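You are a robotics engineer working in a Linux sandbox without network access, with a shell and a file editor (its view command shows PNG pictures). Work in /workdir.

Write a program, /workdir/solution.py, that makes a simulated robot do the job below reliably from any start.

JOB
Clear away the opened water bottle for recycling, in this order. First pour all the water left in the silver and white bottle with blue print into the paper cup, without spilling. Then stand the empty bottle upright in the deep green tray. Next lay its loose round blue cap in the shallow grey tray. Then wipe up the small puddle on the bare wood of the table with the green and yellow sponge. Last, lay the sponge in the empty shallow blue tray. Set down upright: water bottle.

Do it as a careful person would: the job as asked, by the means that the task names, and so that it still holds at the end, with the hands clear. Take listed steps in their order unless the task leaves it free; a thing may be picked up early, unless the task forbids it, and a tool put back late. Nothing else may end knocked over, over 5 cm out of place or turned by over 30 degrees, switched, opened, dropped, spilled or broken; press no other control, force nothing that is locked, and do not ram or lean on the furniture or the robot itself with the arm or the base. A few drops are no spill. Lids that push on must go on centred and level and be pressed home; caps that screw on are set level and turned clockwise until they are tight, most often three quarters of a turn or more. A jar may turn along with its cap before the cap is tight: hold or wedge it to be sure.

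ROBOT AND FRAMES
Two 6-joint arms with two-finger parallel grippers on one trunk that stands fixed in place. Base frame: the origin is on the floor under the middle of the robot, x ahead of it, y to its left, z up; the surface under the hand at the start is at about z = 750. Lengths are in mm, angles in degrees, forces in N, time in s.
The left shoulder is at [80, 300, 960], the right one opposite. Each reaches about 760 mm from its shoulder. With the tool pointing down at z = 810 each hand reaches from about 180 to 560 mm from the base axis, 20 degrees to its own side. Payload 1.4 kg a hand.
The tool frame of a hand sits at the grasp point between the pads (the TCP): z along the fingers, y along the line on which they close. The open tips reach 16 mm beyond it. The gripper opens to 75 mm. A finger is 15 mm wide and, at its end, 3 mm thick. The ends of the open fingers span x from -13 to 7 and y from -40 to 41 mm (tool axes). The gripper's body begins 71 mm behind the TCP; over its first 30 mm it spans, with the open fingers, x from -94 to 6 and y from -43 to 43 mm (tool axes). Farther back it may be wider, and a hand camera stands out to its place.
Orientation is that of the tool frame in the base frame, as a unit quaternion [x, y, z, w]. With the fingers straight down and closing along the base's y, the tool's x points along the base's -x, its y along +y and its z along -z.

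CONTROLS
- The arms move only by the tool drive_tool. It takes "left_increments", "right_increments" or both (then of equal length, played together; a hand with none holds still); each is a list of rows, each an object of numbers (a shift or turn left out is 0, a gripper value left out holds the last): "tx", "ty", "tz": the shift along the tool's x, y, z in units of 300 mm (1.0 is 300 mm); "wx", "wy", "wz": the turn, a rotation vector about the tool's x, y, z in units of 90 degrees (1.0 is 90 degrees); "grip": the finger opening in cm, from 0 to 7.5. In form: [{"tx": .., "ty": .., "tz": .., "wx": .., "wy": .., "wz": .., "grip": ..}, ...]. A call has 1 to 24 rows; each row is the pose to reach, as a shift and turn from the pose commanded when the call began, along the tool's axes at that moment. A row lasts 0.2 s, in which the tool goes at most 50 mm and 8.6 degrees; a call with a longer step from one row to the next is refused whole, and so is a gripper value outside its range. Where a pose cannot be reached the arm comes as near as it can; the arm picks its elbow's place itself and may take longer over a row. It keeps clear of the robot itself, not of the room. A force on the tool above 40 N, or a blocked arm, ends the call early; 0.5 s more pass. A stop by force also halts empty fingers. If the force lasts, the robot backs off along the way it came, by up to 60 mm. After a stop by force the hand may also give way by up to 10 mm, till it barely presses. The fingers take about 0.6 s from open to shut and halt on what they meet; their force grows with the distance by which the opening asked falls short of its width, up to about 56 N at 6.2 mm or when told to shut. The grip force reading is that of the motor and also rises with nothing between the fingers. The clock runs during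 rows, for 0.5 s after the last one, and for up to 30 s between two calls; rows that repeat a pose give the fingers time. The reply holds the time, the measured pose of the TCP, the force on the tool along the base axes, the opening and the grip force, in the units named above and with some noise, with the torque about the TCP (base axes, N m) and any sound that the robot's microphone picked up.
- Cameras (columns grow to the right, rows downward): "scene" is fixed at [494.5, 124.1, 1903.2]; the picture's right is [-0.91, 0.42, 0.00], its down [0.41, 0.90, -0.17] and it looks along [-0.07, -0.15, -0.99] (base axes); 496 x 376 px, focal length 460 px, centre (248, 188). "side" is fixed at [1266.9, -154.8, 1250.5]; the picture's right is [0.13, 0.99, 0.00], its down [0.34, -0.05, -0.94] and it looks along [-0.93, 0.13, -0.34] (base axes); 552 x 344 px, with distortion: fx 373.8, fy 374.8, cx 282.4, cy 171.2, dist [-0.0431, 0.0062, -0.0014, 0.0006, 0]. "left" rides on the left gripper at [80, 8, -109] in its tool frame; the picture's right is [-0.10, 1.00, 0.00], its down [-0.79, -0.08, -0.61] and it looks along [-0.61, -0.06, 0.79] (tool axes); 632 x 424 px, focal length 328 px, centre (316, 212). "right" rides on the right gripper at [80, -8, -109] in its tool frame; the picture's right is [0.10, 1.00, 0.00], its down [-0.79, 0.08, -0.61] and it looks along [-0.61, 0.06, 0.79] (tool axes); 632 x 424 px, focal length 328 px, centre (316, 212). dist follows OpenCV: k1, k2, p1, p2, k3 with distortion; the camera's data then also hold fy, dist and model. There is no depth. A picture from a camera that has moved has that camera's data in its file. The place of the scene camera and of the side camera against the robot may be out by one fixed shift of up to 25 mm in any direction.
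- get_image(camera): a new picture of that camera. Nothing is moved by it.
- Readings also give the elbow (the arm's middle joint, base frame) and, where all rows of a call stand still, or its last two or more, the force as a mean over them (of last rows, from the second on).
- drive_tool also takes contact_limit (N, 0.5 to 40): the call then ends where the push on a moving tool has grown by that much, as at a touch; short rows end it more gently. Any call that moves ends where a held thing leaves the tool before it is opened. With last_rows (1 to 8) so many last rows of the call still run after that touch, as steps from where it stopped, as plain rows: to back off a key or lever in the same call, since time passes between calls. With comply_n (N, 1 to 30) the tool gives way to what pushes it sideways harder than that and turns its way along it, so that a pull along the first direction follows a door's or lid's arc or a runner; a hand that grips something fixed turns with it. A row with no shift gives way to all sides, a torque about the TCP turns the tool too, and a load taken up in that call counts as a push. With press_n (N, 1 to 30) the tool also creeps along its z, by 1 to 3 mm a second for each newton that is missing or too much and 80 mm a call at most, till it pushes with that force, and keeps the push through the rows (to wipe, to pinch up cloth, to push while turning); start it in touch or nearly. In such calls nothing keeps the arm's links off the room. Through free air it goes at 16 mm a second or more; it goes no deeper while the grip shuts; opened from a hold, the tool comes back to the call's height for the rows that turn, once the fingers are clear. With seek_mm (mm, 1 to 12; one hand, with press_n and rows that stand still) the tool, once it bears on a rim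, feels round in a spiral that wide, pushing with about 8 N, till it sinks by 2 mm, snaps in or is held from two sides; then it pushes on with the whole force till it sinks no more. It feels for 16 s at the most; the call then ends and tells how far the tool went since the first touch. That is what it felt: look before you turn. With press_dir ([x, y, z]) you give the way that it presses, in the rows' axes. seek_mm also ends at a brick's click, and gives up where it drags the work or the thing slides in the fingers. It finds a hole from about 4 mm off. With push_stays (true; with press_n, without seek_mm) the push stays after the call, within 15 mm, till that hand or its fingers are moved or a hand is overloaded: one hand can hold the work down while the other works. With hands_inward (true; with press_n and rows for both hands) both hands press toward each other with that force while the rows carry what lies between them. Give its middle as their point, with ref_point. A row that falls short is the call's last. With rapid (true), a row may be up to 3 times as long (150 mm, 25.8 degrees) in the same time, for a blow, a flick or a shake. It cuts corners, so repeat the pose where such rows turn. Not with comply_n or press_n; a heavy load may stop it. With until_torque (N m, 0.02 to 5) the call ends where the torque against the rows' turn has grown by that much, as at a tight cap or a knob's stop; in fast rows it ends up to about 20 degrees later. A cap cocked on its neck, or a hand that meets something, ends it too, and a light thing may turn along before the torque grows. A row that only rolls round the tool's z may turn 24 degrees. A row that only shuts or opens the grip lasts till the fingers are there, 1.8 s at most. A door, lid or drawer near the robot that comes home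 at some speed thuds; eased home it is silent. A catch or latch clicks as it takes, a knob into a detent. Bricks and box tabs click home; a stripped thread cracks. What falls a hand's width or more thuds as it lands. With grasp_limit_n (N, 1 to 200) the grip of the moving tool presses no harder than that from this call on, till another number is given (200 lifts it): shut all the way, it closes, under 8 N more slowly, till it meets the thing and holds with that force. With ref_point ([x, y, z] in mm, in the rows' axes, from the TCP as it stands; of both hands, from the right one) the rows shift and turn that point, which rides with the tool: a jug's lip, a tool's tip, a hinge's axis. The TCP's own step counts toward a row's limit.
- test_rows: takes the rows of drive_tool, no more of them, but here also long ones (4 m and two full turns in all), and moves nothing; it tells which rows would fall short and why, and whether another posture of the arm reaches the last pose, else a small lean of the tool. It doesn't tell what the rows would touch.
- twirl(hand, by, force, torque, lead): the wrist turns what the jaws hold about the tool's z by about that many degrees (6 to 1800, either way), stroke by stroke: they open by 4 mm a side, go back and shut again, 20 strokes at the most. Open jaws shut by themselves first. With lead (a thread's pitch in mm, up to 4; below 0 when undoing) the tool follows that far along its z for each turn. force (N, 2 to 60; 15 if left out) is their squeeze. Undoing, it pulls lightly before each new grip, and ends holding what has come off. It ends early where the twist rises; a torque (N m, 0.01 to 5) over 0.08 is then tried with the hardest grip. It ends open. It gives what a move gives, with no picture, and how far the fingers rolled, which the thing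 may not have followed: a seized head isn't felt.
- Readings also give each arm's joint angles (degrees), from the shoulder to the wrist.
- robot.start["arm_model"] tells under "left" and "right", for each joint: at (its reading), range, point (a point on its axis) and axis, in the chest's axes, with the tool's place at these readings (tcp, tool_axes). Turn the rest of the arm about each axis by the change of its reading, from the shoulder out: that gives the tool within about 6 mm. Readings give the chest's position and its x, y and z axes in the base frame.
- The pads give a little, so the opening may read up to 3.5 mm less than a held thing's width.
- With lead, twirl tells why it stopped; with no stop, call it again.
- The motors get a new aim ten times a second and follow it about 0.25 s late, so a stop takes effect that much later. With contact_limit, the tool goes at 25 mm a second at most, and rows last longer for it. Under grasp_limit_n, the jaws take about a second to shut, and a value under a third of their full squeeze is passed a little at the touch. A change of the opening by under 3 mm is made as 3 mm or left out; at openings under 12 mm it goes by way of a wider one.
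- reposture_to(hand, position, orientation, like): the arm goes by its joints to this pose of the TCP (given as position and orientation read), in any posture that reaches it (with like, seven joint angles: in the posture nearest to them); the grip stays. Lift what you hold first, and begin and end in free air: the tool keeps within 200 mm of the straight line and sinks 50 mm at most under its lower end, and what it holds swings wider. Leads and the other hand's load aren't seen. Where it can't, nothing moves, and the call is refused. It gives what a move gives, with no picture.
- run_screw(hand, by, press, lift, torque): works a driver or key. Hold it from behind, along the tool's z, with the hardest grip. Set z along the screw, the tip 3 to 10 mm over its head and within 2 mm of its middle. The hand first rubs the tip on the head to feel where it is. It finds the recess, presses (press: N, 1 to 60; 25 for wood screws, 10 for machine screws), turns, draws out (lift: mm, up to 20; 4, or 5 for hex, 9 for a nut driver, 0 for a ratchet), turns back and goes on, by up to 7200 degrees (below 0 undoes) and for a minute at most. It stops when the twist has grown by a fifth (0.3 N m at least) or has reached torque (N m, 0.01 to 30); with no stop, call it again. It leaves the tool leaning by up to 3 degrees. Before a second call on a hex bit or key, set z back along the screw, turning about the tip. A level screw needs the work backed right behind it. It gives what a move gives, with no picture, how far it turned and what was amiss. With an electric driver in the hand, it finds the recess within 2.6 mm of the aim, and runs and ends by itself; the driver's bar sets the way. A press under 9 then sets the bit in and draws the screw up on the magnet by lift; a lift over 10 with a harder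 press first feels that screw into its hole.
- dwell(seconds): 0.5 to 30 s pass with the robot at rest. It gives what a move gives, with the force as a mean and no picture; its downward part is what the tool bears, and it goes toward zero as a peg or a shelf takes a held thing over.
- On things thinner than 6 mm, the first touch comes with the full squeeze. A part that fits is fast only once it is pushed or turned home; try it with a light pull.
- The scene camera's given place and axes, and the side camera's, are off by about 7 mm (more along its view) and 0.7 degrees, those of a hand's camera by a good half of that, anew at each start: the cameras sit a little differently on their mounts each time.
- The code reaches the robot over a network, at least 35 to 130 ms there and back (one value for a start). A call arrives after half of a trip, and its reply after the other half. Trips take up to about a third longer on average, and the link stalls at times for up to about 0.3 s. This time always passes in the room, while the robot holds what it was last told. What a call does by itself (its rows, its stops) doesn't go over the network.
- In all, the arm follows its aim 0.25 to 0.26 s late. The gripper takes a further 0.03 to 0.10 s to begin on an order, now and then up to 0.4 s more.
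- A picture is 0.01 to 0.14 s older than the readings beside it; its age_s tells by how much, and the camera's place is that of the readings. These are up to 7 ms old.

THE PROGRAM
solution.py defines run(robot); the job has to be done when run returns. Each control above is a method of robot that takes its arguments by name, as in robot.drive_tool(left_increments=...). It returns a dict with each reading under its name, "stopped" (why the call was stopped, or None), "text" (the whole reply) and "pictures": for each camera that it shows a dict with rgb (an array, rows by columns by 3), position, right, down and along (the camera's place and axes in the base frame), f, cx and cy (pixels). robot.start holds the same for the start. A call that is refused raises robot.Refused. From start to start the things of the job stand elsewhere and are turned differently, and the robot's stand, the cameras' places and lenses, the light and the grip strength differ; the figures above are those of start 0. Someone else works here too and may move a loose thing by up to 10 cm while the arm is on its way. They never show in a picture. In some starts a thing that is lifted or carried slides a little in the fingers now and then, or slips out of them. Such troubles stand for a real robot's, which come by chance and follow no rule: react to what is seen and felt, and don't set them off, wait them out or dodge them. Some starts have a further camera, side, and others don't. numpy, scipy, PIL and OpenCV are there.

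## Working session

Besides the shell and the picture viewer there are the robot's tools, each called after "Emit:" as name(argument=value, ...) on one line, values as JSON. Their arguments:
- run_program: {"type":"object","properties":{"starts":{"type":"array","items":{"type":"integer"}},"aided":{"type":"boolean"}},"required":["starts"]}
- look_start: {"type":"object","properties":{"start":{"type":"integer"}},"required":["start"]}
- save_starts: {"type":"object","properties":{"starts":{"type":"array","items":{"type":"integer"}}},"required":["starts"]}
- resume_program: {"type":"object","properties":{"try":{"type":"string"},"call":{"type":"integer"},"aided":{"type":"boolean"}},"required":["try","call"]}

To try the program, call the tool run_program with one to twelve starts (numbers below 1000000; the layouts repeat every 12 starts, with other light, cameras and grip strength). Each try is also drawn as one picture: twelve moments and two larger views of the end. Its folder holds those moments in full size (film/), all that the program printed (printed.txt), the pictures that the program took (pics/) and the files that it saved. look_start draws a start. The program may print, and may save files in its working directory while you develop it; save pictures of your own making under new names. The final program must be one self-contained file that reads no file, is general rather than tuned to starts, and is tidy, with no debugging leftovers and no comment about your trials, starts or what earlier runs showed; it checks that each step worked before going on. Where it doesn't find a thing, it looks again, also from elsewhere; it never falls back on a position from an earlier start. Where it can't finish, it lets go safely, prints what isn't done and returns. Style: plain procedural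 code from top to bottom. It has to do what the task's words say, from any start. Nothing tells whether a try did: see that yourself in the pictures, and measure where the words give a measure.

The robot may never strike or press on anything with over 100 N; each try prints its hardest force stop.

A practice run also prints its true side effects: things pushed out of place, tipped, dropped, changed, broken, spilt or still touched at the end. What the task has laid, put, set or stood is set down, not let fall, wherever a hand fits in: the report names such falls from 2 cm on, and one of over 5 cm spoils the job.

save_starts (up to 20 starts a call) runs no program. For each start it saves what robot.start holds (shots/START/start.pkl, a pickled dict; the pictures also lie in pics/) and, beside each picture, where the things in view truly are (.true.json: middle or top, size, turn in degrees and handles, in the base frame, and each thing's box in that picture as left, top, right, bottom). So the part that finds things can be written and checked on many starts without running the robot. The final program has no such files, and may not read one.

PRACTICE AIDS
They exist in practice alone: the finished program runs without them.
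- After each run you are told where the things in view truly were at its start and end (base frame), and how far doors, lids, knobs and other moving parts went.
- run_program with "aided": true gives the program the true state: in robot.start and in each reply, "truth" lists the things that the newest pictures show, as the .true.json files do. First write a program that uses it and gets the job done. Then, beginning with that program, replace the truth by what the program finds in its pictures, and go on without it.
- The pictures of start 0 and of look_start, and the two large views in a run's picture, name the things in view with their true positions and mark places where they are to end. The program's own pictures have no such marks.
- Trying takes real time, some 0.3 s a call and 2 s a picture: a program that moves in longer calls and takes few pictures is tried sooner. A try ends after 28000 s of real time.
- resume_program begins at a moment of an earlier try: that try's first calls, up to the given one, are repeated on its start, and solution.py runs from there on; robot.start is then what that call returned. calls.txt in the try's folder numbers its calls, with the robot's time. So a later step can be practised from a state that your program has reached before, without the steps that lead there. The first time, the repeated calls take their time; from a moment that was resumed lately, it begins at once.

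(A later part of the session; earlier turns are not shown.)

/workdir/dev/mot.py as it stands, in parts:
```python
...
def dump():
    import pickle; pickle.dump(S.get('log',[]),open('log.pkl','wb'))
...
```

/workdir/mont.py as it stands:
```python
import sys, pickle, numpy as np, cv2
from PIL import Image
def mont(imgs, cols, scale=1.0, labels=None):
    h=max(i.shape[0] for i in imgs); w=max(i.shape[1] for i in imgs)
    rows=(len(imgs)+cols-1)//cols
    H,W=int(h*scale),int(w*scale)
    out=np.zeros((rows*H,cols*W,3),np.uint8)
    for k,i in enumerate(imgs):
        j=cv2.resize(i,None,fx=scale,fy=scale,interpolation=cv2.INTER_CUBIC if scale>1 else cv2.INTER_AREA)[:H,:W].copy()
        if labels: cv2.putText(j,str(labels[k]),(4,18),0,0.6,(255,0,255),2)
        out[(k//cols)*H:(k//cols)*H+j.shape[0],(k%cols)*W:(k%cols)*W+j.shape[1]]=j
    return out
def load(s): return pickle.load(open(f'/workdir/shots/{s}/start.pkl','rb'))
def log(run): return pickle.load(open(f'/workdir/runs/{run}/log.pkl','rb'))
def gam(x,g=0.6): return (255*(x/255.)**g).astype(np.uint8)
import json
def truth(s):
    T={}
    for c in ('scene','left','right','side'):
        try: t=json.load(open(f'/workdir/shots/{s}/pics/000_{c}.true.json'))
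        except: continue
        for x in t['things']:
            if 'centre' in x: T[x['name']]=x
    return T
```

```bash
cd /workdir; cat dev/e2.py; cat dev/e3.py; cat dev/fit0.py
```

```text
def run(robot):
    S['robot']=robot; note(robot.start)
    try: main()
    finally: dump()
def at(hand,p,R,tag,how=None,pic=True,**o):
    r=(how or go)(hand,p,R,**o); show(hand,np.array(p),R,tag)
    if pic: snap(hand,tag)
    return r
def fine(hand,p,R,tag,**o):
    at(hand,p,R,tag,pic=False,**o); at(hand,p,R,tag+'b',**o)
def grip(hand,w,**o):
    r=note(S['robot'].drive_tool(**{hand+'_increments':[{'grip':w/10}]*2},**o)); show(hand,tag='grip'); print(r['stopped'],[l for l in r['text'].split('\n') if 'sound' in l or 'hear' in l])
def pourpose(cup,al,sg,tau,p0,h=100):
    Rb=turn([0,0,1],al)@turn([0,1,0],tau)
    lip=np.array([cup[0],cup[1],862+np.interp(tau,[0,45,70,90,110,135],[130,90,50,32,25,25])])-turn([0,0,1],al)@[np.interp(tau,[0,45,70,90,135],[90,35,15,15,5]),0,0]
    return lip-Rb@[16,0,180-h],Rb@tool(sg,p0)
def main():
    for h in SIDE:
        snap(h,'start'); p,R=pose(h); go(h,p+[0,0,100],R)
    swing('left',[330,520,1020],tool(35,65)); swing('right',[330,-520,1020],tool(-35,65))
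    snap('scene','parked')
    T=S['truth']; up=np.array([0,0,1.])
    b=np.array(T['water can']['centre']); b[2]=850; az=np.degrees(np.arctan2(b[1]-300,b[0]-60)); u=turn(up,az)[:,0]
    at('left',b-u*110+up*160,tool(az,75),'l1',swing)
    at('left',b-u*85+up*60,tool(az,35),'l3',swing)
    R=tool(az,18)
    fine('left',b-u*65,R,'l4')
    fine('left',b,R,'l5',mm=10)
    grip('left',0); snap('left','held'); snap('side','held')
    at('left',b+up*60,R,'lift',mm=12); snap('side','lift'); print(S['truth']['water can'])
    c=np.array(T['paper cup']['centre']); az=np.degrees(np.arctan2(c[1]-300,c[0]-60))
    at('right',[c[0]-110,c[1]-200,930],tool(55,50),'watch',swing)
    P=lambda t: pourpose(c,az-75,45,t,18)
    at('left',*P(0),'p0',mm=15,deg=3)
    t0=0
    for t1,step in ((50,3),(70,2),(80,1.5),(90,1.5),(100,1.5),(115,2),(135,2),(135,2)):
        n=int(max(5,np.ceil((t1-t0)/step))); r=play('left',[P(t) for t in np.linspace(t0,t1,n+1)[1:]]); t0=t1
        show('left',*P(t1),f'tau{t1}'); snap('right',f'tau{t1}'); snap('left',f'tau{t1}'); print('   ',S['truth']['water can'],S['truth']['paper cup'],[l for l in r['text'].split('\n') if 'sound' in l or 'hear' in l])
    snap('side','poured'); snap('scene','poured')
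    play('left',[P(t) for t in np.linspace(135,0,28)[1:]])
    snap('scene','back')
    g=np.array(T['green dice tray']['centre']); g[2]=852; az=np.degrees(np.arctan2(g[1]-300,g[0]-60)); R=tool(az,18); u=turn(up,az)[:,0]
    at('left',g+up*70,R,'over',mm=20,deg=4)
    at('left',g+up*15,R,'low',mm=10)
    at('left',g-up*15,R,'touch',mm=3,contact_limit=6)
    print(S['truth']['water can'])
    grip('left',75); p,R=pose('left'); at('left',p-u*70+up*10,R,'away',mm=10); at('left',p-u*90+up*120,tool(az,40),'away2')
    swing('left',[330,520,1020],tool(35,65))
    k=np.array(T['water can cap']['centre']); R=tool(20,90)
    at('right',k+up*120,R,'c0',swing); fine('right',k+up*50,R,'c1',mm=15)
    at('right',k-up*10,R,'c2',mm=3,contact_limit=6); p,_=pose('right'); at('right',p+up*3,R,'c3')
    grip('right',0,grasp_limit_n=20); at('right',p+up*70,R,'c4',mm=15)
    k=np.array(T['grey plate tray']['centre']); R=tool(0,90)
    at('right',k+up*70,R,'c5'); at('right',k+up*25,R,'c6',mm=10); at('right',k-up*10,R,'c7',mm=3,contact_limit=6); grip('right',55); p,_=pose('right'); at('right',p+up*70,R,'c8',mm=15); grip('right',75)
    t=T['sponge']; cs=np.array(t['corners'])[:,:2]; e=max([cs[1]-cs[0],cs[2]-cs[1]],key=np.linalg.norm); yaw=(np.degrees(np.arctan2(e[1],e[0]))+90)%180-90
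    k=np.array(t['centre'])+[5,2,0]; R=tool(yaw,90)
    at('right',k+up*120,R,'s0'); fine('right',k+up*50,R,'s1',mm=15); k[2]=780; fine('right',k,R,'s2',mm=8)
    grip('right',0,grasp_limit_n=20); snap('right','s3'); snap('side','s3'); at('right',k+up*70,R,'s4',mm=15); print(S['truth']['sponge'])
    w=np.array([550,-165,780.]); R=tool(0,90)
    at('right',w+up*60+[-50,0,0],R,'w0'); at('right',w+up*15+[-50,0,0],R,'w1',mm=10); at('right',w-up*20+[-50,0,0],R,'w2',mm=3,contact_limit=6)
    p,_=pose('right')
    for j,dx in enumerate((80,0,80,0)):
        at('right',p+[dx,0,0],R,f'w3{j}',mm=10,press_n=5); print(S['truth']['sponge'])
    p,_=pose('right'); at('right',p+up*80,R,'w4',mm=15); snap('side','w4')
    t=T['blue card tray']; k=np.array(t['centre'])+[5,2,0]; k[2]=782; R=tool((t['yaw']+180)%180-90,90)
    at('right',k+up*80,R,'b0'); fine('right',k+up*25,R,'b1',mm=10); at('right',k-up*20,R,'b2',mm=3,contact_limit=5); grip('right',75); p,_=pose('right'); at('right',p+up*90,R,'b3',mm=12); print(S['truth']['sponge'])
    swing('right',[330,-520,1020],tool(-35,65)); snap('scene','end')
def run(robot):
    S['robot']=robot; note(robot.start)
    try: main()
    finally: dump()
def at(hand,p,R,tag,how=None):
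    (how or swing)(hand,p,R,mm=45,deg=8); snap(hand,tag)
def azim(hand,p): return np.degrees(np.arctan2(p[1]-300*SIDE[hand],p[0]-60))
def main():
    up=np.array([0,0,1.])
    for h in SIDE:
        snap(h,'start'); p,R=pose(h); go(h,p+[0,0,105],R)
    for h,s in SIDE.items():
        at(h,[170,490*s,1020],tool(60*s,75),'park')
    snap('scene','parked')
    T=S['truth']; P=lambda n: np.array(T[n]['centre'])*[1,1,0]+750*up
    c=P('paper cup'); a=azim('right',c)
    at('right',np.array([60,-300,1020])+turn(up,a)[:,0]*240,tool(a,72),'watch')
    snap('scene','watch')
    at('left',[290,300,1020],tool(0,85),'wide')
    b=P('water can'); a=azim('left',b); u=turn(up,a)[:,0]
    at('left',b-u*110+up*255,tool(a,72),'l1')
    at('left',b-u*80+up*195,tool(a,45),'l2')
    if margin('left',b-u*60+up*135,tool(a,20))>2:
        at('left',b-u*60+up*135,tool(a,20),'l3',go)
    at('left',b-u*110+up*255,tool(a,72),'l1b')
    swing('left',[170,490,1020],tool(60,75),mm=45,deg=8)
    at('right',[290,-300,1020],tool(0,85),'wide')
    k=P('water can cap'); a=azim('right',k); u=turn(up,a)[:,0]
    at('right',k-u*70+up*150,tool(a,75),'c0')
    at('right',k-u*30+up*65,tool(a-15,62),'c1')
    at('right',k-u*70+up*150,tool(a,75),'c2')
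    k=P('grey plate tray'); a=azim('right',k); u=turn(up,a)[:,0]
    at('right',k-u*70+up*140,tool(a,70),'g0')
    at('right',k-u*25+up*70,tool(a,62),'g1')
    for n,tag in (('sponge','s'),('blue card tray','b')):
        t=T[n]; k=P(n); a=azim('right',k)
        if n=='sponge':
            cs=np.array(t['corners'])[:,:2]; e=max([cs[1]-cs[0],cs[2]-cs[1]],key=np.linalg.norm); y=np.degrees(np.arctan2(e[1],e[0]))
        else: y=t['yaw']+90
        y=(y-a+90)%180-90+a; u=turn(up,y)[:,0]
        for j,(back,h,pi) in enumerate(((60,160,70),(35,85,64),(60,160,70))):
            if margin('right',k-u*back+up*h,tool(y,pi))>0: at('right',k-u*back+up*h,tool(y,pi),f'{tag}{j}')
    at('right',[290,-300,1020],tool(0,85),'wide2')
import numpy as np, cv2
from scipy.spatial.transform import Rotation as Rot
from scipy.ndimage import map_coordinates, gaussian_filter
def camR(pic): 
    u,_,vt=np.linalg.svd(np.array([pic['right'],pic['down'],pic['along']]).T); return u@vt
def proj(pic,P,c=None,R=None):
    c=pic['position'] if c is None else c; R=camR(pic) if R is None else R
    q=(P-c)@R; return q[...,:2]/q[...,2:]*pic['f']+[pic['cx'],pic['cy']]-0.5
def ring(r,z,n=48):
    a=np.arange(n)*2*np.pi/n; return np.c_[r*np.cos(a),r*np.sin(a),np.full(n,z)]
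def box(l,w,z,r):
    out=[]
    for k,(sx,sy) in enumerate([(1,1),(-1,1),(-1,-1),(1,-1)]):
        a=np.radians(90*k+np.linspace(0,90,5)); out.append(np.c_[sx*(l/2-r)+r*np.cos(a),sy*(w/2-r)+r*np.sin(a),np.full(5,z)])
    return np.vstack(out)
def place(P,xy,yaw):
    return P@Rot.from_euler('z',yaw,degrees=True).as_matrix().T+[xy[0],xy[1],750]
def models(T):
    M=[]
    for n,l,w,h in (('green dice tray',150,150,28),('grey plate tray',104,104,12.4),('blue card tray',76,104,10)):
        t=T[n]; M.append((n,place(np.vstack([box(l,w,0,5),box(l,w,h,5)]),t['centre'],t['yaw'])))
    t=T['sponge']; c=np.array(t['corners'])[:,:2]; e=[c[1]-c[0],c[2]-c[1]]; e=max(e,key=np.linalg.norm)
    M.append(('sponge',place(np.vstack([box(90,60,1,7),box(90,60,31,7)]),t['centre'],np.degrees(np.arctan2(e[1],e[0])))))
    M.append(('cap',place(np.vstack([ring(19.8,0),ring(19.8,15.5)]),T['water can cap']['centre'],0)))
    M.append(('cup',place(np.vstack([ring(30,0),ring(44.7,111)]),T['paper cup']['centre'],0)))
    M.append(('bottle',place(np.vstack([ring(28,0),ring(31.2,5),ring(31.2,140)]),T['water can']['centre'],0)))
    M.append(('mouth',place(ring(16,180),T['water can']['centre'],0)))
    return M
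def contour(uv,P,step=5):
    h=cv2.convexHull(uv.astype(np.float32),returnPoints=False)[:,0]
    a,b=uv[h],uv[np.roll(h,-1)]; L=np.linalg.norm(b-a,axis=1); cum=np.r_[0,np.cumsum(L)]
    s=np.linspace(0,cum[-1],int(min(400,max(24,cum[-1]/step))),endpoint=False); i=np.searchsorted(cum,s,'right')-1; f=((s-cum[i])/L[i])[:,None]
    t=(b-a)[i]/L[i,None]; n=np.c_[t[:,1],-t[:,0]]
    return P[h][i]*(1-f)+P[np.roll(h,-1)][i]*f,n
def finger_mask(pic):
    g=cv2.GaussianBlur(pic['rgb'],(0,0),1.5).max(2); m=np.zeros(g.shape,np.uint8)
    cv2.fillPoly(m,[np.array([[228,150],[255,170],[255,330],[385,330],[385,150],[430,150],[632,330],[632,424],[30,424],[30,350]])],1); return m>0
def fitcam(pic,M,c,R,ranges=(25,12,6,4,3,3),mask=True):
    im=gaussian_filter(np.sqrt(pic['rgb']/255.),(0.8,0.8,0)); fm=finger_mask(pic) if mask else np.zeros(im.shape[:2],bool); H,W=fm.shape
    for rg in ranges:
        PP=[];NN=[]
        for n,P in M:
            if ((P-c)@R[:,2]).min()<30: continue
            p,nn=contour(proj(pic,P,c,R),P); PP.append(p);NN.append(nn)
        P=np.vstack(PP);N=np.vstack(NN);uv=proj(pic,P,c,R)
        ok=(uv[:,0]>3)&(uv[:,0]<W-4)&(uv[:,1]>3)&(uv[:,1]<H-4); P,N,uv=P[ok],N[ok],uv[ok]
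        ok=~fm[uv[:,1].astype(int),uv[:,0].astype(int)]; P,N,uv=P[ok],N[ok],uv[ok]
        s=np.arange(-rg-1,rg+1.01,0.5); pts=uv[:,None]+s[None,:,None]*N[:,None]
        prof=np.stack([map_coordinates(im[...,k],[pts[...,1],pts[...,0]],order=1,mode='nearest') for k in range(3)],-1)
        g=np.linalg.norm(prof[:,2:]-prof[:,:-2],axis=2); s=s[1:-1]
        k=np.argmax(g*np.exp(-0.5*(s/rg)**2),1); tgt=uv+s[k,None]*N; w0=np.minimum(g.max(1)/0.06,1)
        for it in range(6):
            uv=proj(pic,P,c,R); r=((tgt-uv)*N).sum(1); J=[]
            for j in range(6):
                d=np.zeros(6); d[j]=1e-3
                J.append(((proj(pic,P,c+d[:3],Rot.from_rotvec(np.radians(d[3:])).as_matrix()@R)-uv)*N).sum(1)/1e-3)
            J=np.array(J).T; w=w0/(1+(r/(rg/4))**2)**2
            d=np.linalg.solve(J.T@(J*w[:,None])+np.diag([.01]*3+[.02]*3)*rg,J.T@(w*r)); c=c+d[:3]; R=Rot.from_rotvec(np.radians(d[3:])).as_matrix()@R
    return c,R,np.median(abs(r)),len(r)
def draw(pic,M,c,R,col=(255,0,255),im=None,k=1):
    im=cv2.resize(pic['rgb'],None,fx=k,fy=k,interpolation=cv2.INTER_CUBIC) if im is None else im
    for n,P in M:
        if ((P-c)@R[:,2]).min()<30: continue
        h=cv2.convexHull(((proj(pic,P,c,R)+.5)*k-.5).astype(np.float32)); cv2.polylines(im,[(h*16).astype(np.int32)],True,col,1,cv2.LINE_AA,4)
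    return im
```

```bash
cd /workdir; cat > /tmp/v.py <<'E'
from mont import *
ims=[];lb=[]
for s in range(12,24):
    L=log(f'005_start{s}')
    for tag,cam,pic,r,T in L:
        if tag=='parked': ims.append(pic['rgb']); lb.append(s)
Image.fromarray(mont(ims,4,1,lb)).save('pics/t.png')
L=log('005_start12')
print([(t,c) for t,c,*_ in L]); print(L[-1][4]); print({k:v for k,v in L[0][2].items() if k!='rgb'})
E
PYTHONPATH=. python3 /tmp/v.py
```

```text
Traceback (most recent call last):
  File "/tmp/v.py", line 1, in <module>
    from mont import *
  File "/workdir/mont.py", line 1, in <module>
    import sys, pickle, numpy as np, cv2
ModuleNotFoundError: No module named 'cv2'
```

View /workdir/pics/t.png

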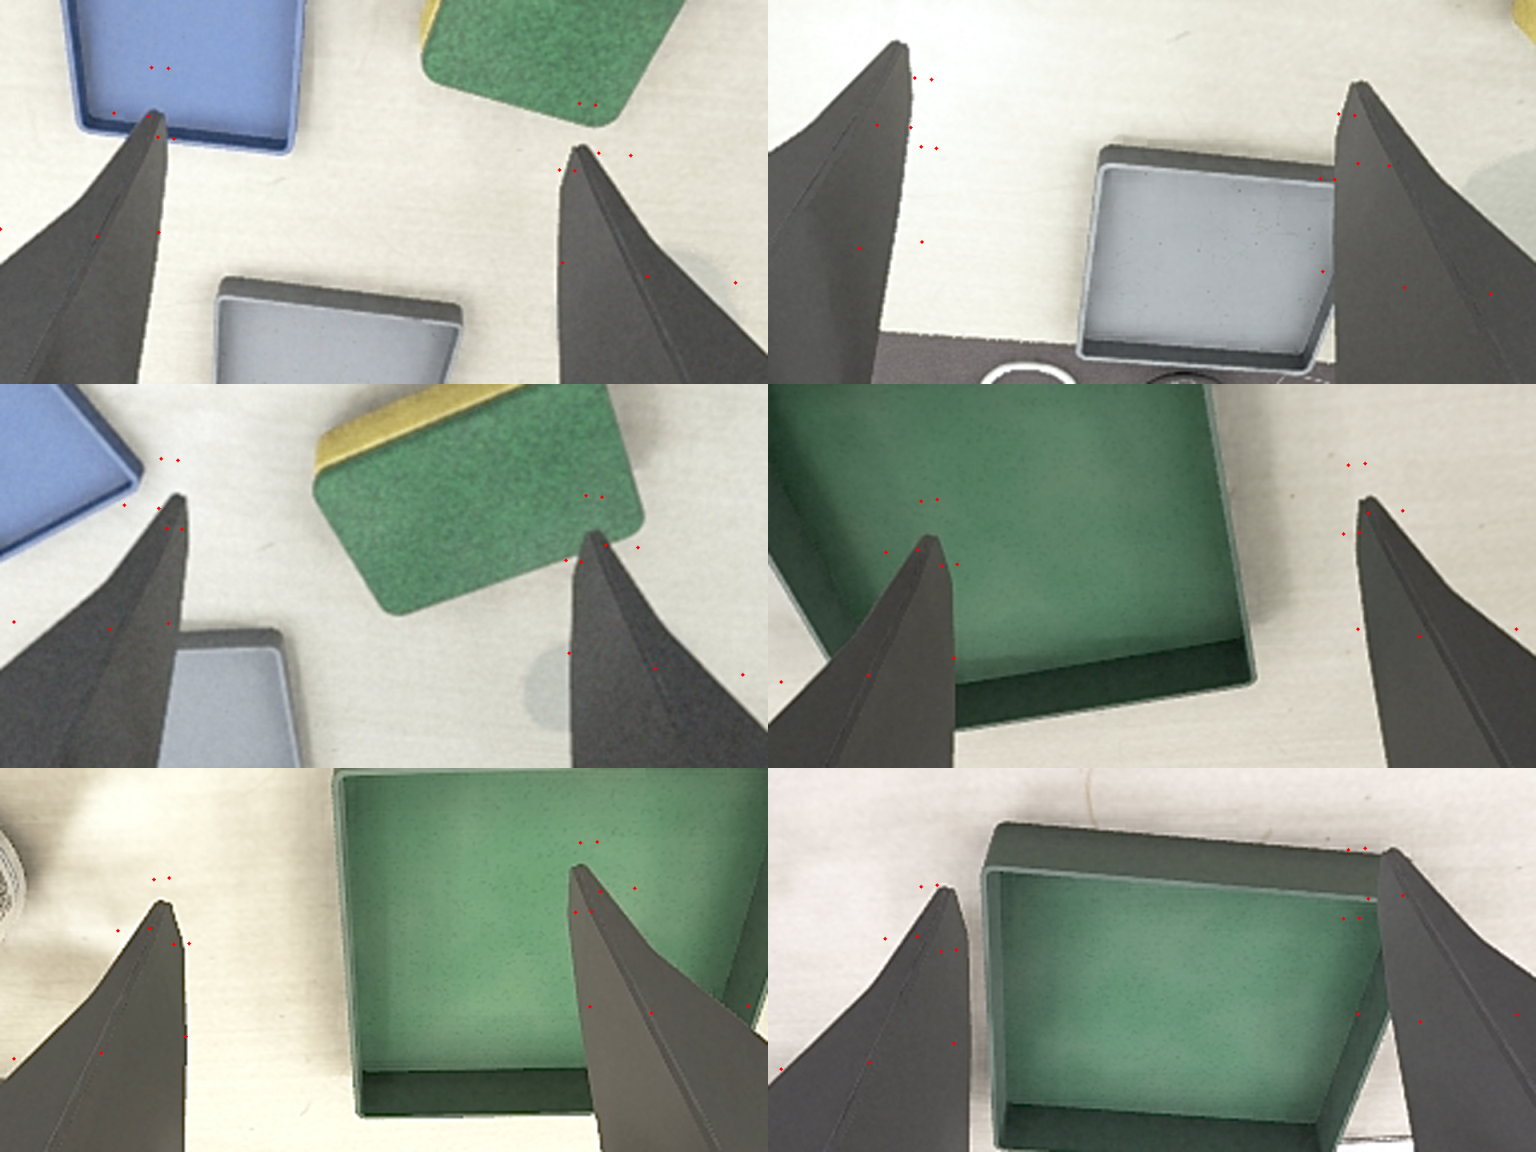

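```bash
cd /workdir; echo $PYTHONPATH; cat > py <<'E'
#!/bin/bash
PYTHONPATH=$PYTHONPATH:/workdir:/workdir/dev OMP_NUM_THREADS=1 OPENBLAS_NUM_THREADS=1 exec python3 "$@"
E
chmod +x py; ./py /tmp/v.py
```

```text
[('start', 'left'), ('start', 'right'), ('park', 'left'), ('park', 'right'), ('parked', 'scene'), ('watch', 'right'), ('watch', 'scene'), ('wide', 'left'), ('l1', 'left'), ('l2', 'left'), ('l3', 'left'), ('l1b', 'left'), ('wide', 'right'), ('c0', 'right'), ('c1', 'right'), ('c2', 'right'), ('g0', 'right'), ('g1', 'right'), ('s0', 'right'), ('s1', 'right'), ('s2', 'right'), ('b0', 'right'), ('b1', 'right'), ('b2', 'right'), ('wide2', 'right')]
{'water can': {'name': 'water can', 'centre': [579.0, 146.0, 840.0], 'size': [63.0, 62.0, 180.0], 'yaw': -147.0, 'tilt': 0, 'foot_top_z': [750.0, 930.0]}, 'paper cup': {'name': 'paper cup', 'centre': [475.0, 46.0, 806.0], 'size': [90.0, 88.0, 112.0], 'yaw': -175.0, 'tilt': 0, 'foot_top_z': [750.0, 862.0]}, 'water can cap': {'name': 'water can cap', 'centre': [410.0, -100.0, 758.0], 'size': [40.0, 39.0, 16.0], 'yaw': -90.0, 'tilt': 0, 'foot_top_z': [750.0, 766.0]}, 'sponge': {'name': 'sponge', 'centre': [390.0, -242.0, 766.0], 'corners': [[440.0, -223.0, 753.0], [353.0, -203.0, 753.0], [340.0, -261.0, 767.0], [427.0, -281.0, 779.0]], 'top_z': 782.0}, 'blue card tray': {'name': 'blue card tray', 'centre': [421.0, -358.0, 755.0], 'size': [76.0, 104.0, 10.0], 'yaw': 87.0, 'tilt': 0, 'foot_top_z': [750.0, 760.0]}, 'green dice tray': {'name': 'green dice tray', 'centre': [531.0, 292.0, 764.0], 'size': [150.0, 150.0, 28.0], 'yaw': -101.0, 'tilt': 0, 'foot_top_z': [750.0, 778.0]}, 'grey plate tray': {'name': 'grey plate tray', 'centre': [599.0, -306.0, 756.0], 'size': [104.0, 104.0, 12.0], 'yaw': 176.0, 'tilt': 0, 'foot_top_z': [750.0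, 763.0]}, 'round power plug': {'name': 'round power plug', 'centre': [710.0, -235.0, 755.0], 'size': [9.0, 9.0, 37.0], 'yaw': 90.0, 'tilt': 90, 'foot_top_z': [751.0, 760.0]}, 'laminated guide board': {'name': 'laminated guide board', 'centre': [707.0, 330.0, 752.0], 'size': [155.0, 217.0, 2.0], 'yaw': 180.0, 'tilt': 0, 'foot_top_z': [751.0, 752.0]}, 'touchscreen wallet side button': {'name': 'touchscreen wallet side button', 'centre': [681.0, -107.0, 757.0], 'handles': [[681.0, -107.0, 757.0]], 'moves': 'slides', 'axis': [0.19, -0.98, 0.0], 'now': -0.0, 'shut_open': [0.0, 0.0]}, 'white charging plug': {'name': 'white charging plug', 'centre': [711.0, -435.0, 754.0], 'size': [11.0, 6.0, 34.0], 'yaw': 90.0, 'tilt': 90, 'foot_top_z': [750.0, 757.0]}, 'black touchscreen wallet': {'name': 'black touchscreen wallet', 'centre': [716.0, -137.0, 756.0], 'size': [109.0, 69.0, 11.0], 'yaw': -169.0, 'tilt': 0, 'foot_top_z': [751.0, 762.0]}, 'chip card reader': {'name': 'chip card reader', 'centre': [700.0, -516.0, 771.0], 'size': [76.0, 68.0, 40.0], 'yaw': -180.0, 'tilt': 0, 'foot_top_z': [751.0, 791.0]}, 'spray bottle trigger': {'name': 'spray bottle trigger', 'centre': [410.0, -738.0, 975.0], 'handles': [[410.0, -731.0, 970.0]], 'moves': 'turns', 'axis': [-1.0, 0.0, 0.0], 'pivot': [410.0, -742.0, 998.0], 'now': -0.0, 'shut_open': [0.0, 20.0]}, 'orange opening pick': {'name': 'orange opening pick', 'centre': [727.0, -104.0, 751.0], 'size': [25.0, 24.0, 1.0], 'yaw': 176.0, 'tilt': 0, 'foot_top_z': [751.0, 752.0]}, 'spray bottle': {'name': 'spray bottle', 'centre': [410.0, -775.0, 885.0], 'size': [111.0, 58.0, 270.0], 'yaw': -90.0, 'tilt': 0, 'foot_top_z': [750.0, 1020.0]}, 'cased miner': {'name': 'cased miner', 'centre': [840.0, 88.0, 772.0], 'size': [105.0, 64.0, 42.0], 'yaw': -165.0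, 'tilt': 0, 'foot_top_z': [751.0, 793.0]}, 'cased miner fan': {'name': 'cased miner fan', 'centre': [861.0, 95.0, 784.0], 'moves': 'turns', 'axis': [0.0, 0.0, 1.0], 'pivot': [861.0, 95.0, 785.0], 'now': 0.0, 'shut_open': [0.0, 360.0]}, 'oblong blank backup plate': {'name': 'oblong blank backup plate', 'centre': [783.0, -48.0, 753.0], 'size': [40.0, 42.0, 4.0], 'yaw': 143.0, 'tilt': 0, 'foot_top_z': [751.0, 755.0]}, 'clear usb dongle': {'name': 'clear usb dongle', 'centre': [758.0, -77.0, 755.0], 'size': [17.0, 9.0, 54.0], 'yaw': 69.0, 'tilt': 90, 'foot_top_z': [751.0, 759.0]}, 'handwritten note card': {'name': 'handwritten note card', 'centre': [795.0, -129.0, 751.0], 'size': [53.0, 46.0, 0.0], 'yaw': -176.0, 'tilt': 0, 'foot_top_z': [751.0, 751.0]}, 'round power lead': {'name': 'round power lead', 'centre': [822.0, -281.0, 753.0], 'corners': [[989.0, -317.0, 759.0], [948.0, -243.0, 753.0], [665.0, -282.0, 753.0], [666.0, -314.0, 753.0]], 'top_z': 759.0}, 'white charging lead': {'name': 'white charging lead', 'centre': [822.0, -389.0, 753.0], 'corners': [[951.0, -430.0, 753.0], [989.0, -353.0, 759.0], [665.0, -355.0, 753.0], [663.0, -384.0, 753.0]], 'top_z': 759.0}, 'rubber stamp': {'name': 'rubber stamp', 'centre': [660.0, -630.0, 790.0], 'size': [62.0, 32.0, 78.0], 'yaw': -90.0, 'tilt': 0, 'foot_top_z': [751.0, 829.0], 'handles': [[660.0, -630.0, 812.0]]}}
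{'position': array([315.2, 307.4, 999.9]), 'right': array([0.1095, 0.994 , 0.0053]), 'down': array([ 0.7939, -0.0907,  0.6012]), 'along': array([ 0.5981, -0.0616, -0.799 ]), 'f': 328.3, 'cx': 316.0, 'cy': 212.0, 'age_s': 0.035}
```

View /workdir/pics/t.png

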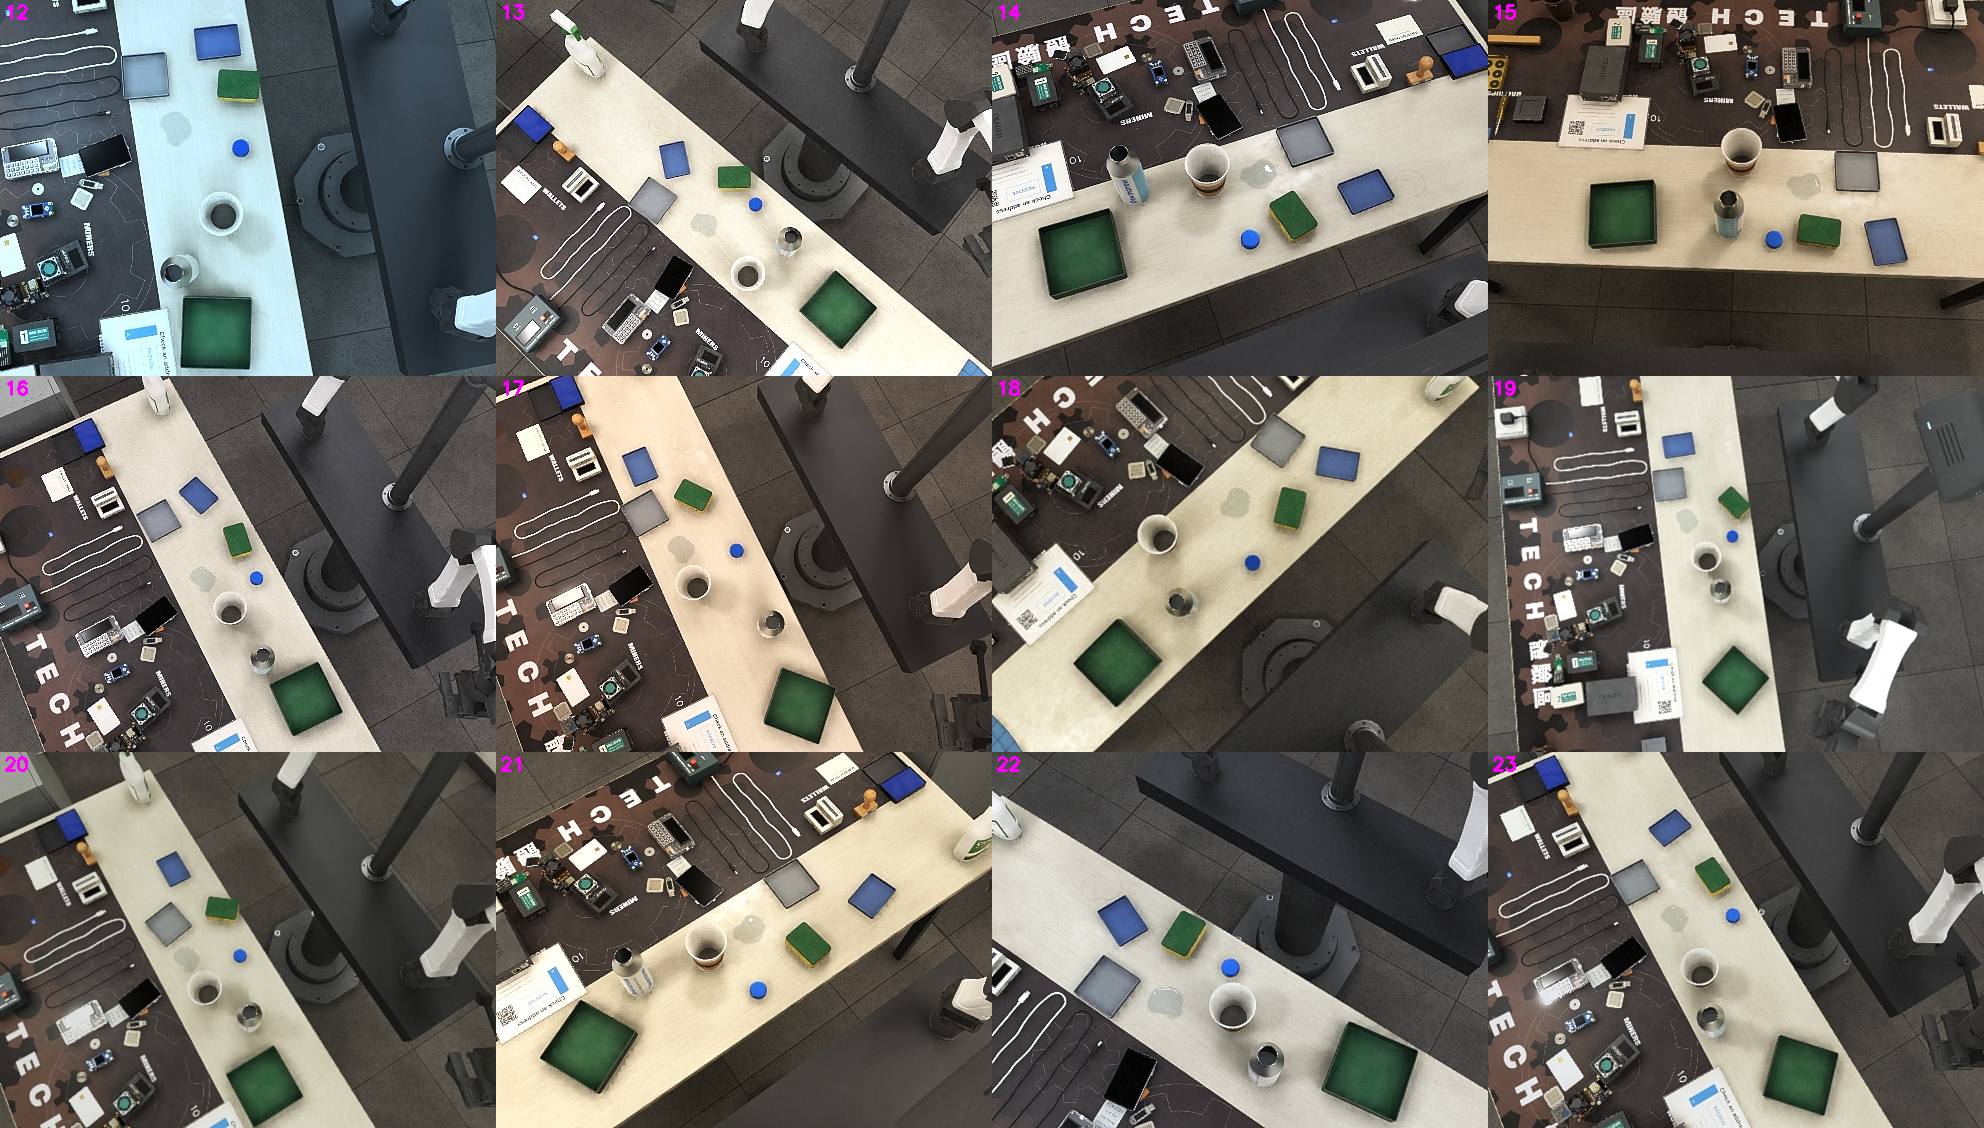

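```bash
cd /workdir; cat > /tmp/v.py <<'E'
from mont import *
import sys
L=log(f'005_start{sys.argv[1]}')
ims=[p['rgb'] for t,c,p,r,T in L if c!='scene']; lb=[t+' '+c for t,c,p,r,T in L if c!='scene']
Image.fromarray(mont(ims,5,.62,lb)).save('pics/t.png')
E
./py /tmp/v.py 16
```

```text
(no output)
```

View /workdir/pics/t.png

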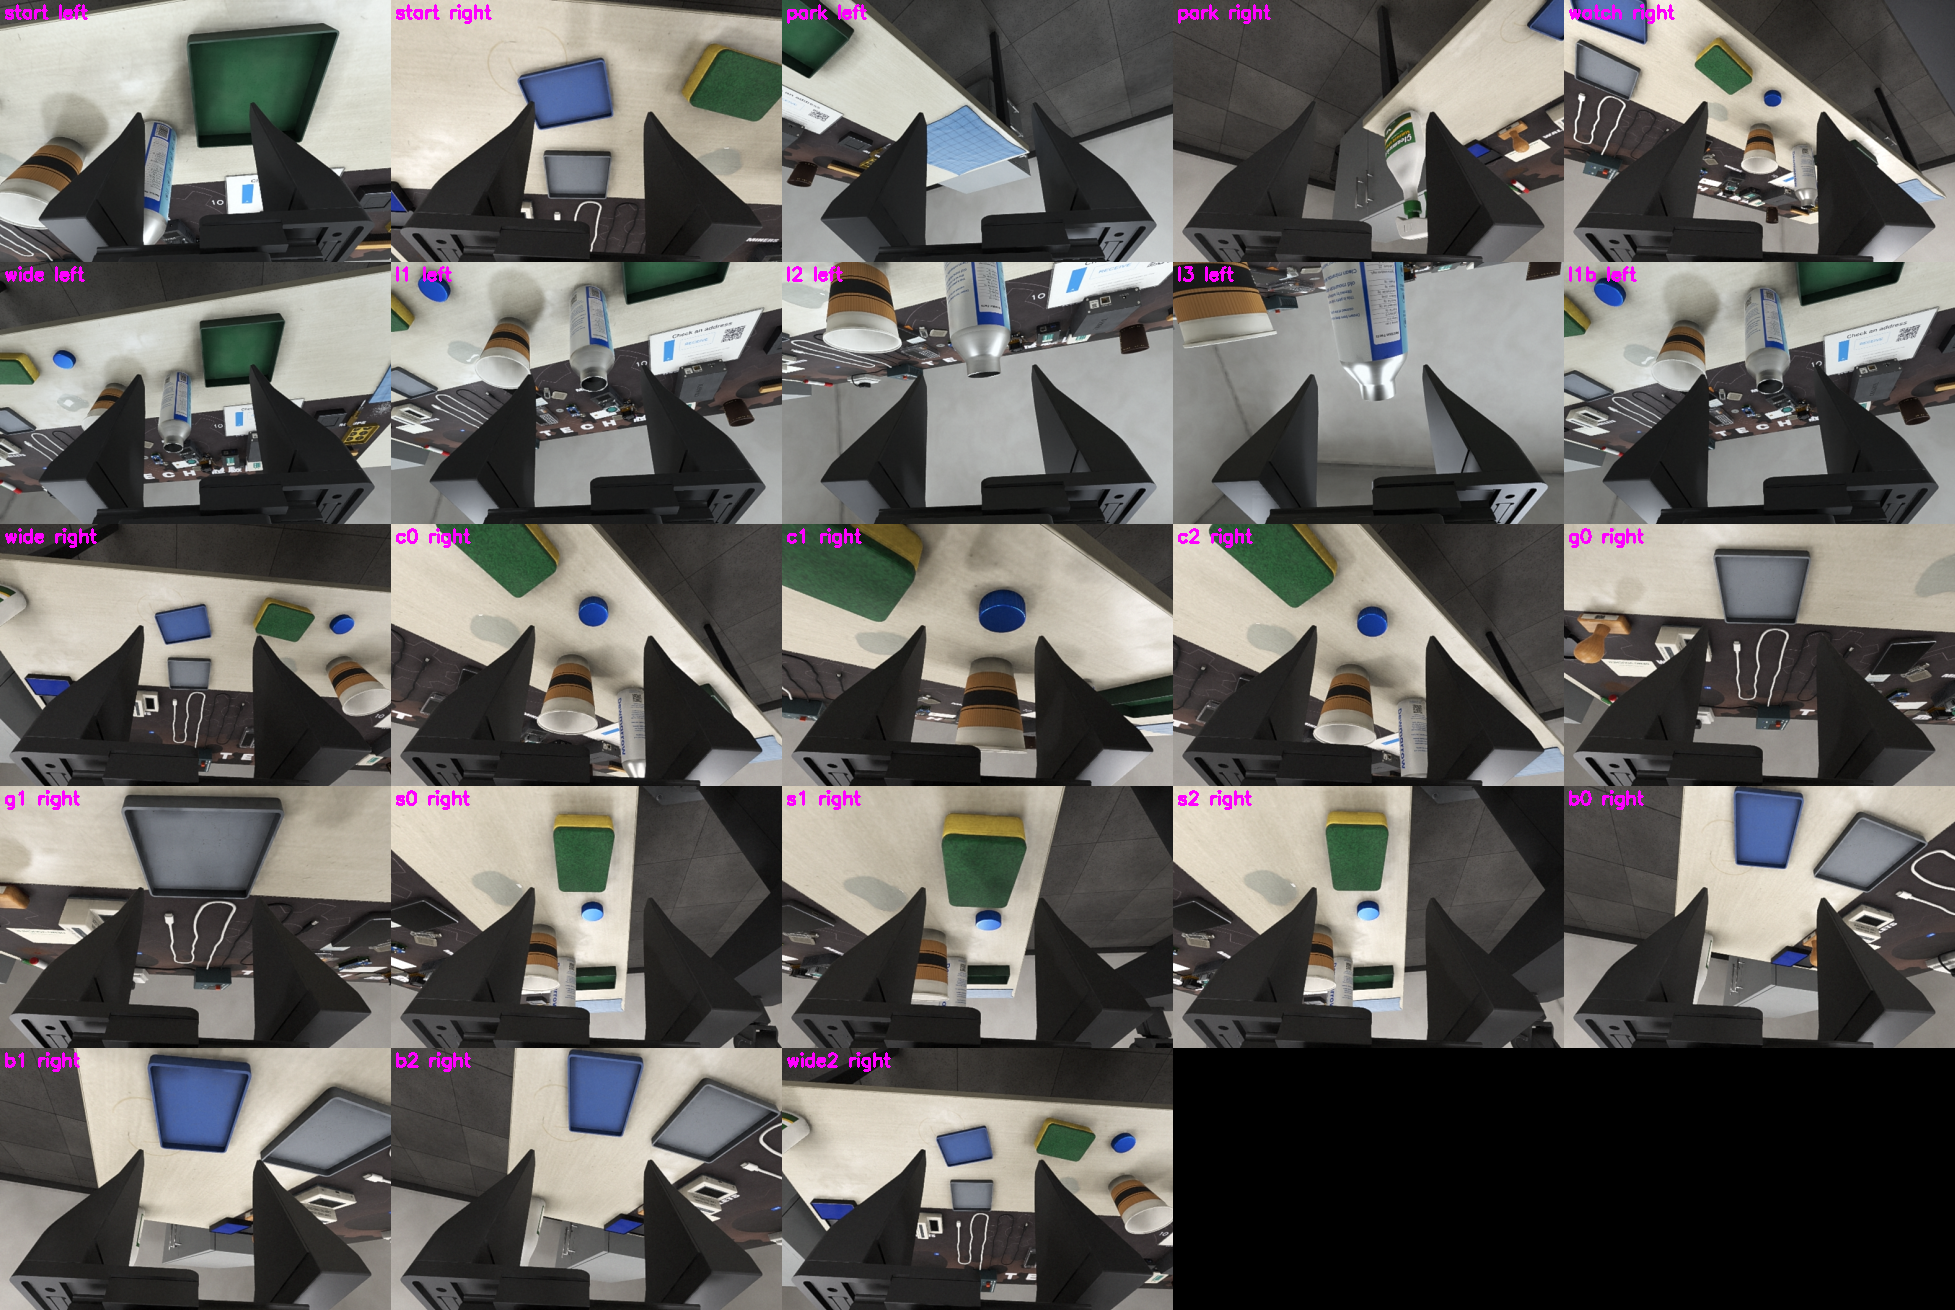

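```bash
cd /workdir; cat > /tmp/v.py <<'E'
from mont import *
import sys
ims=[];lb=[];M={}
for s in range(12,24):
    L=log(f'005_start{s}')
    for h in ('left','right'):
        m=np.mean([p['rgb'] for t,c,p,r,T in L if c==h],0); M[s,h]=m
        p=[p for t,c,p,r,T in L if c==h][0]
        r=L[0][3]
        from kin import *
        R=Rot.from_quat(r[h+'_orientation']).as_matrix()
        if h=='left': print(s,p['f'],p['cx'],p['cy'],p['rgb'].shape,((p['position']-r[h+'_position'])@R).round(1),(p['along']@R).round(3),(p['right']@R).round(3), [k for k in p if k not in('rgb','position','right','down','along','f','cx','cy','age_s')])
        if s<15: ims.append(gam(m.astype(np.uint8),.7)); lb.append(f'{s}{h}')
pickle.dump(M,open('/tmp/means.pkl','wb'))
Image.fromarray(mont(ims,3,1,lb)).save('pics/t.png')
for s in range(12,24):
    p=[p for t,c,p,r,T in log(f'005_start{s}') if c=='scene'][0]; print(p['f'],p['cx'],p['cy'],p['rgb'].shape,[k for k in p if k not in('rgb','position','right','down','along','f','cx','cy','age_s')])
E
./py /tmp/v.py 16
```

```text
12 328.3 316.0 212.0 (424, 632, 3) [  80.1    7.8 -107.8] [-0.61  -0.062  0.79 ] [-0.1    0.995  0.001] []
13 328.3 316.0 212.0 (424, 632, 3) [  79.9    7.6 -108.3] [-0.608 -0.059  0.791] [-0.098  0.995 -0.001] []
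14 328.3 316.0 212.0 (424, 632, 3) [  80.1    8.1 -108.4] [-0.609 -0.058  0.791] [-0.096  0.995 -0.001] []
15 328.3 316.0 212.0 (424, 632, 3) [  79.9    7.7 -108.4] [-0.61  -0.058  0.79 ] [-0.097  0.995 -0.002] []
16 328.3 316.0 212.0 (424, 632, 3) [  80.5    8.1 -108.5] [-0.609 -0.061  0.791] [-0.098  0.995  0.002] []
17 328.3 316.0 212.0 (424, 632, 3) [  80.3    8.  -107.7] [-0.61  -0.059  0.79 ] [-0.096  0.995  0.   ] []
18 328.3 316.0 212.0 (424, 632, 3) [  80.     8.  -108.1] [-0.609 -0.062  0.791] [-0.099  0.995  0.001] []
19 328.3 316.0 212.0 (424, 632, 3) [  79.9    8.2 -108.5] [-0.61  -0.059  0.79 ] [-0.096  0.995  0.001] []
20 328.3 316.0 212.0 (424, 632, 3) [  79.8    7.5 -108.4] [-0.61  -0.057  0.79 ] [-0.096  0.995 -0.002] []
21 328.3 316.0 212.0 (424, 632, 3) [  77.6    7.2 -105.4] [-0.609 -0.057  0.792] [-0.097  0.995 -0.003] []
22 328.3 316.0 212.0 (424, 632, 3) [  80.     7.1 -108.1] [-0.609 -0.057  0.791] [-0.096  0.995 -0.002] []
23 328.3 316.0 212.0 (424, 632, 3) [  79.6    7.2 -107.9] [-0.609 -0.059  0.791] [-0.098  0.995 -0.   ] []
510.3 248.0 188.0 (376, 496, 3) []
516.5 248.0 188.0 (376, 496, 3) []
516.5 248.0 188.0 (376, 496, 3) []
480.4 248.0 188.0 (376, 496, 3) []
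516.5 248.0 188.0 (376, 496, 3) []
435.2 248.0 188.0 (376, 496, 3) []
473.8 248.0 188.0 (376, 496, 3) []
492.8 248.0 188.0 (376, 496, 3) []
385.3 248.0 188.0 (376, 496, 3) []
516.5 248.0 188.0 (376, 496, 3) []
512.4 248.0 188.0 (376, 496, 3) []
434.0 248.0 188.0 (376, 496, 3) []
```

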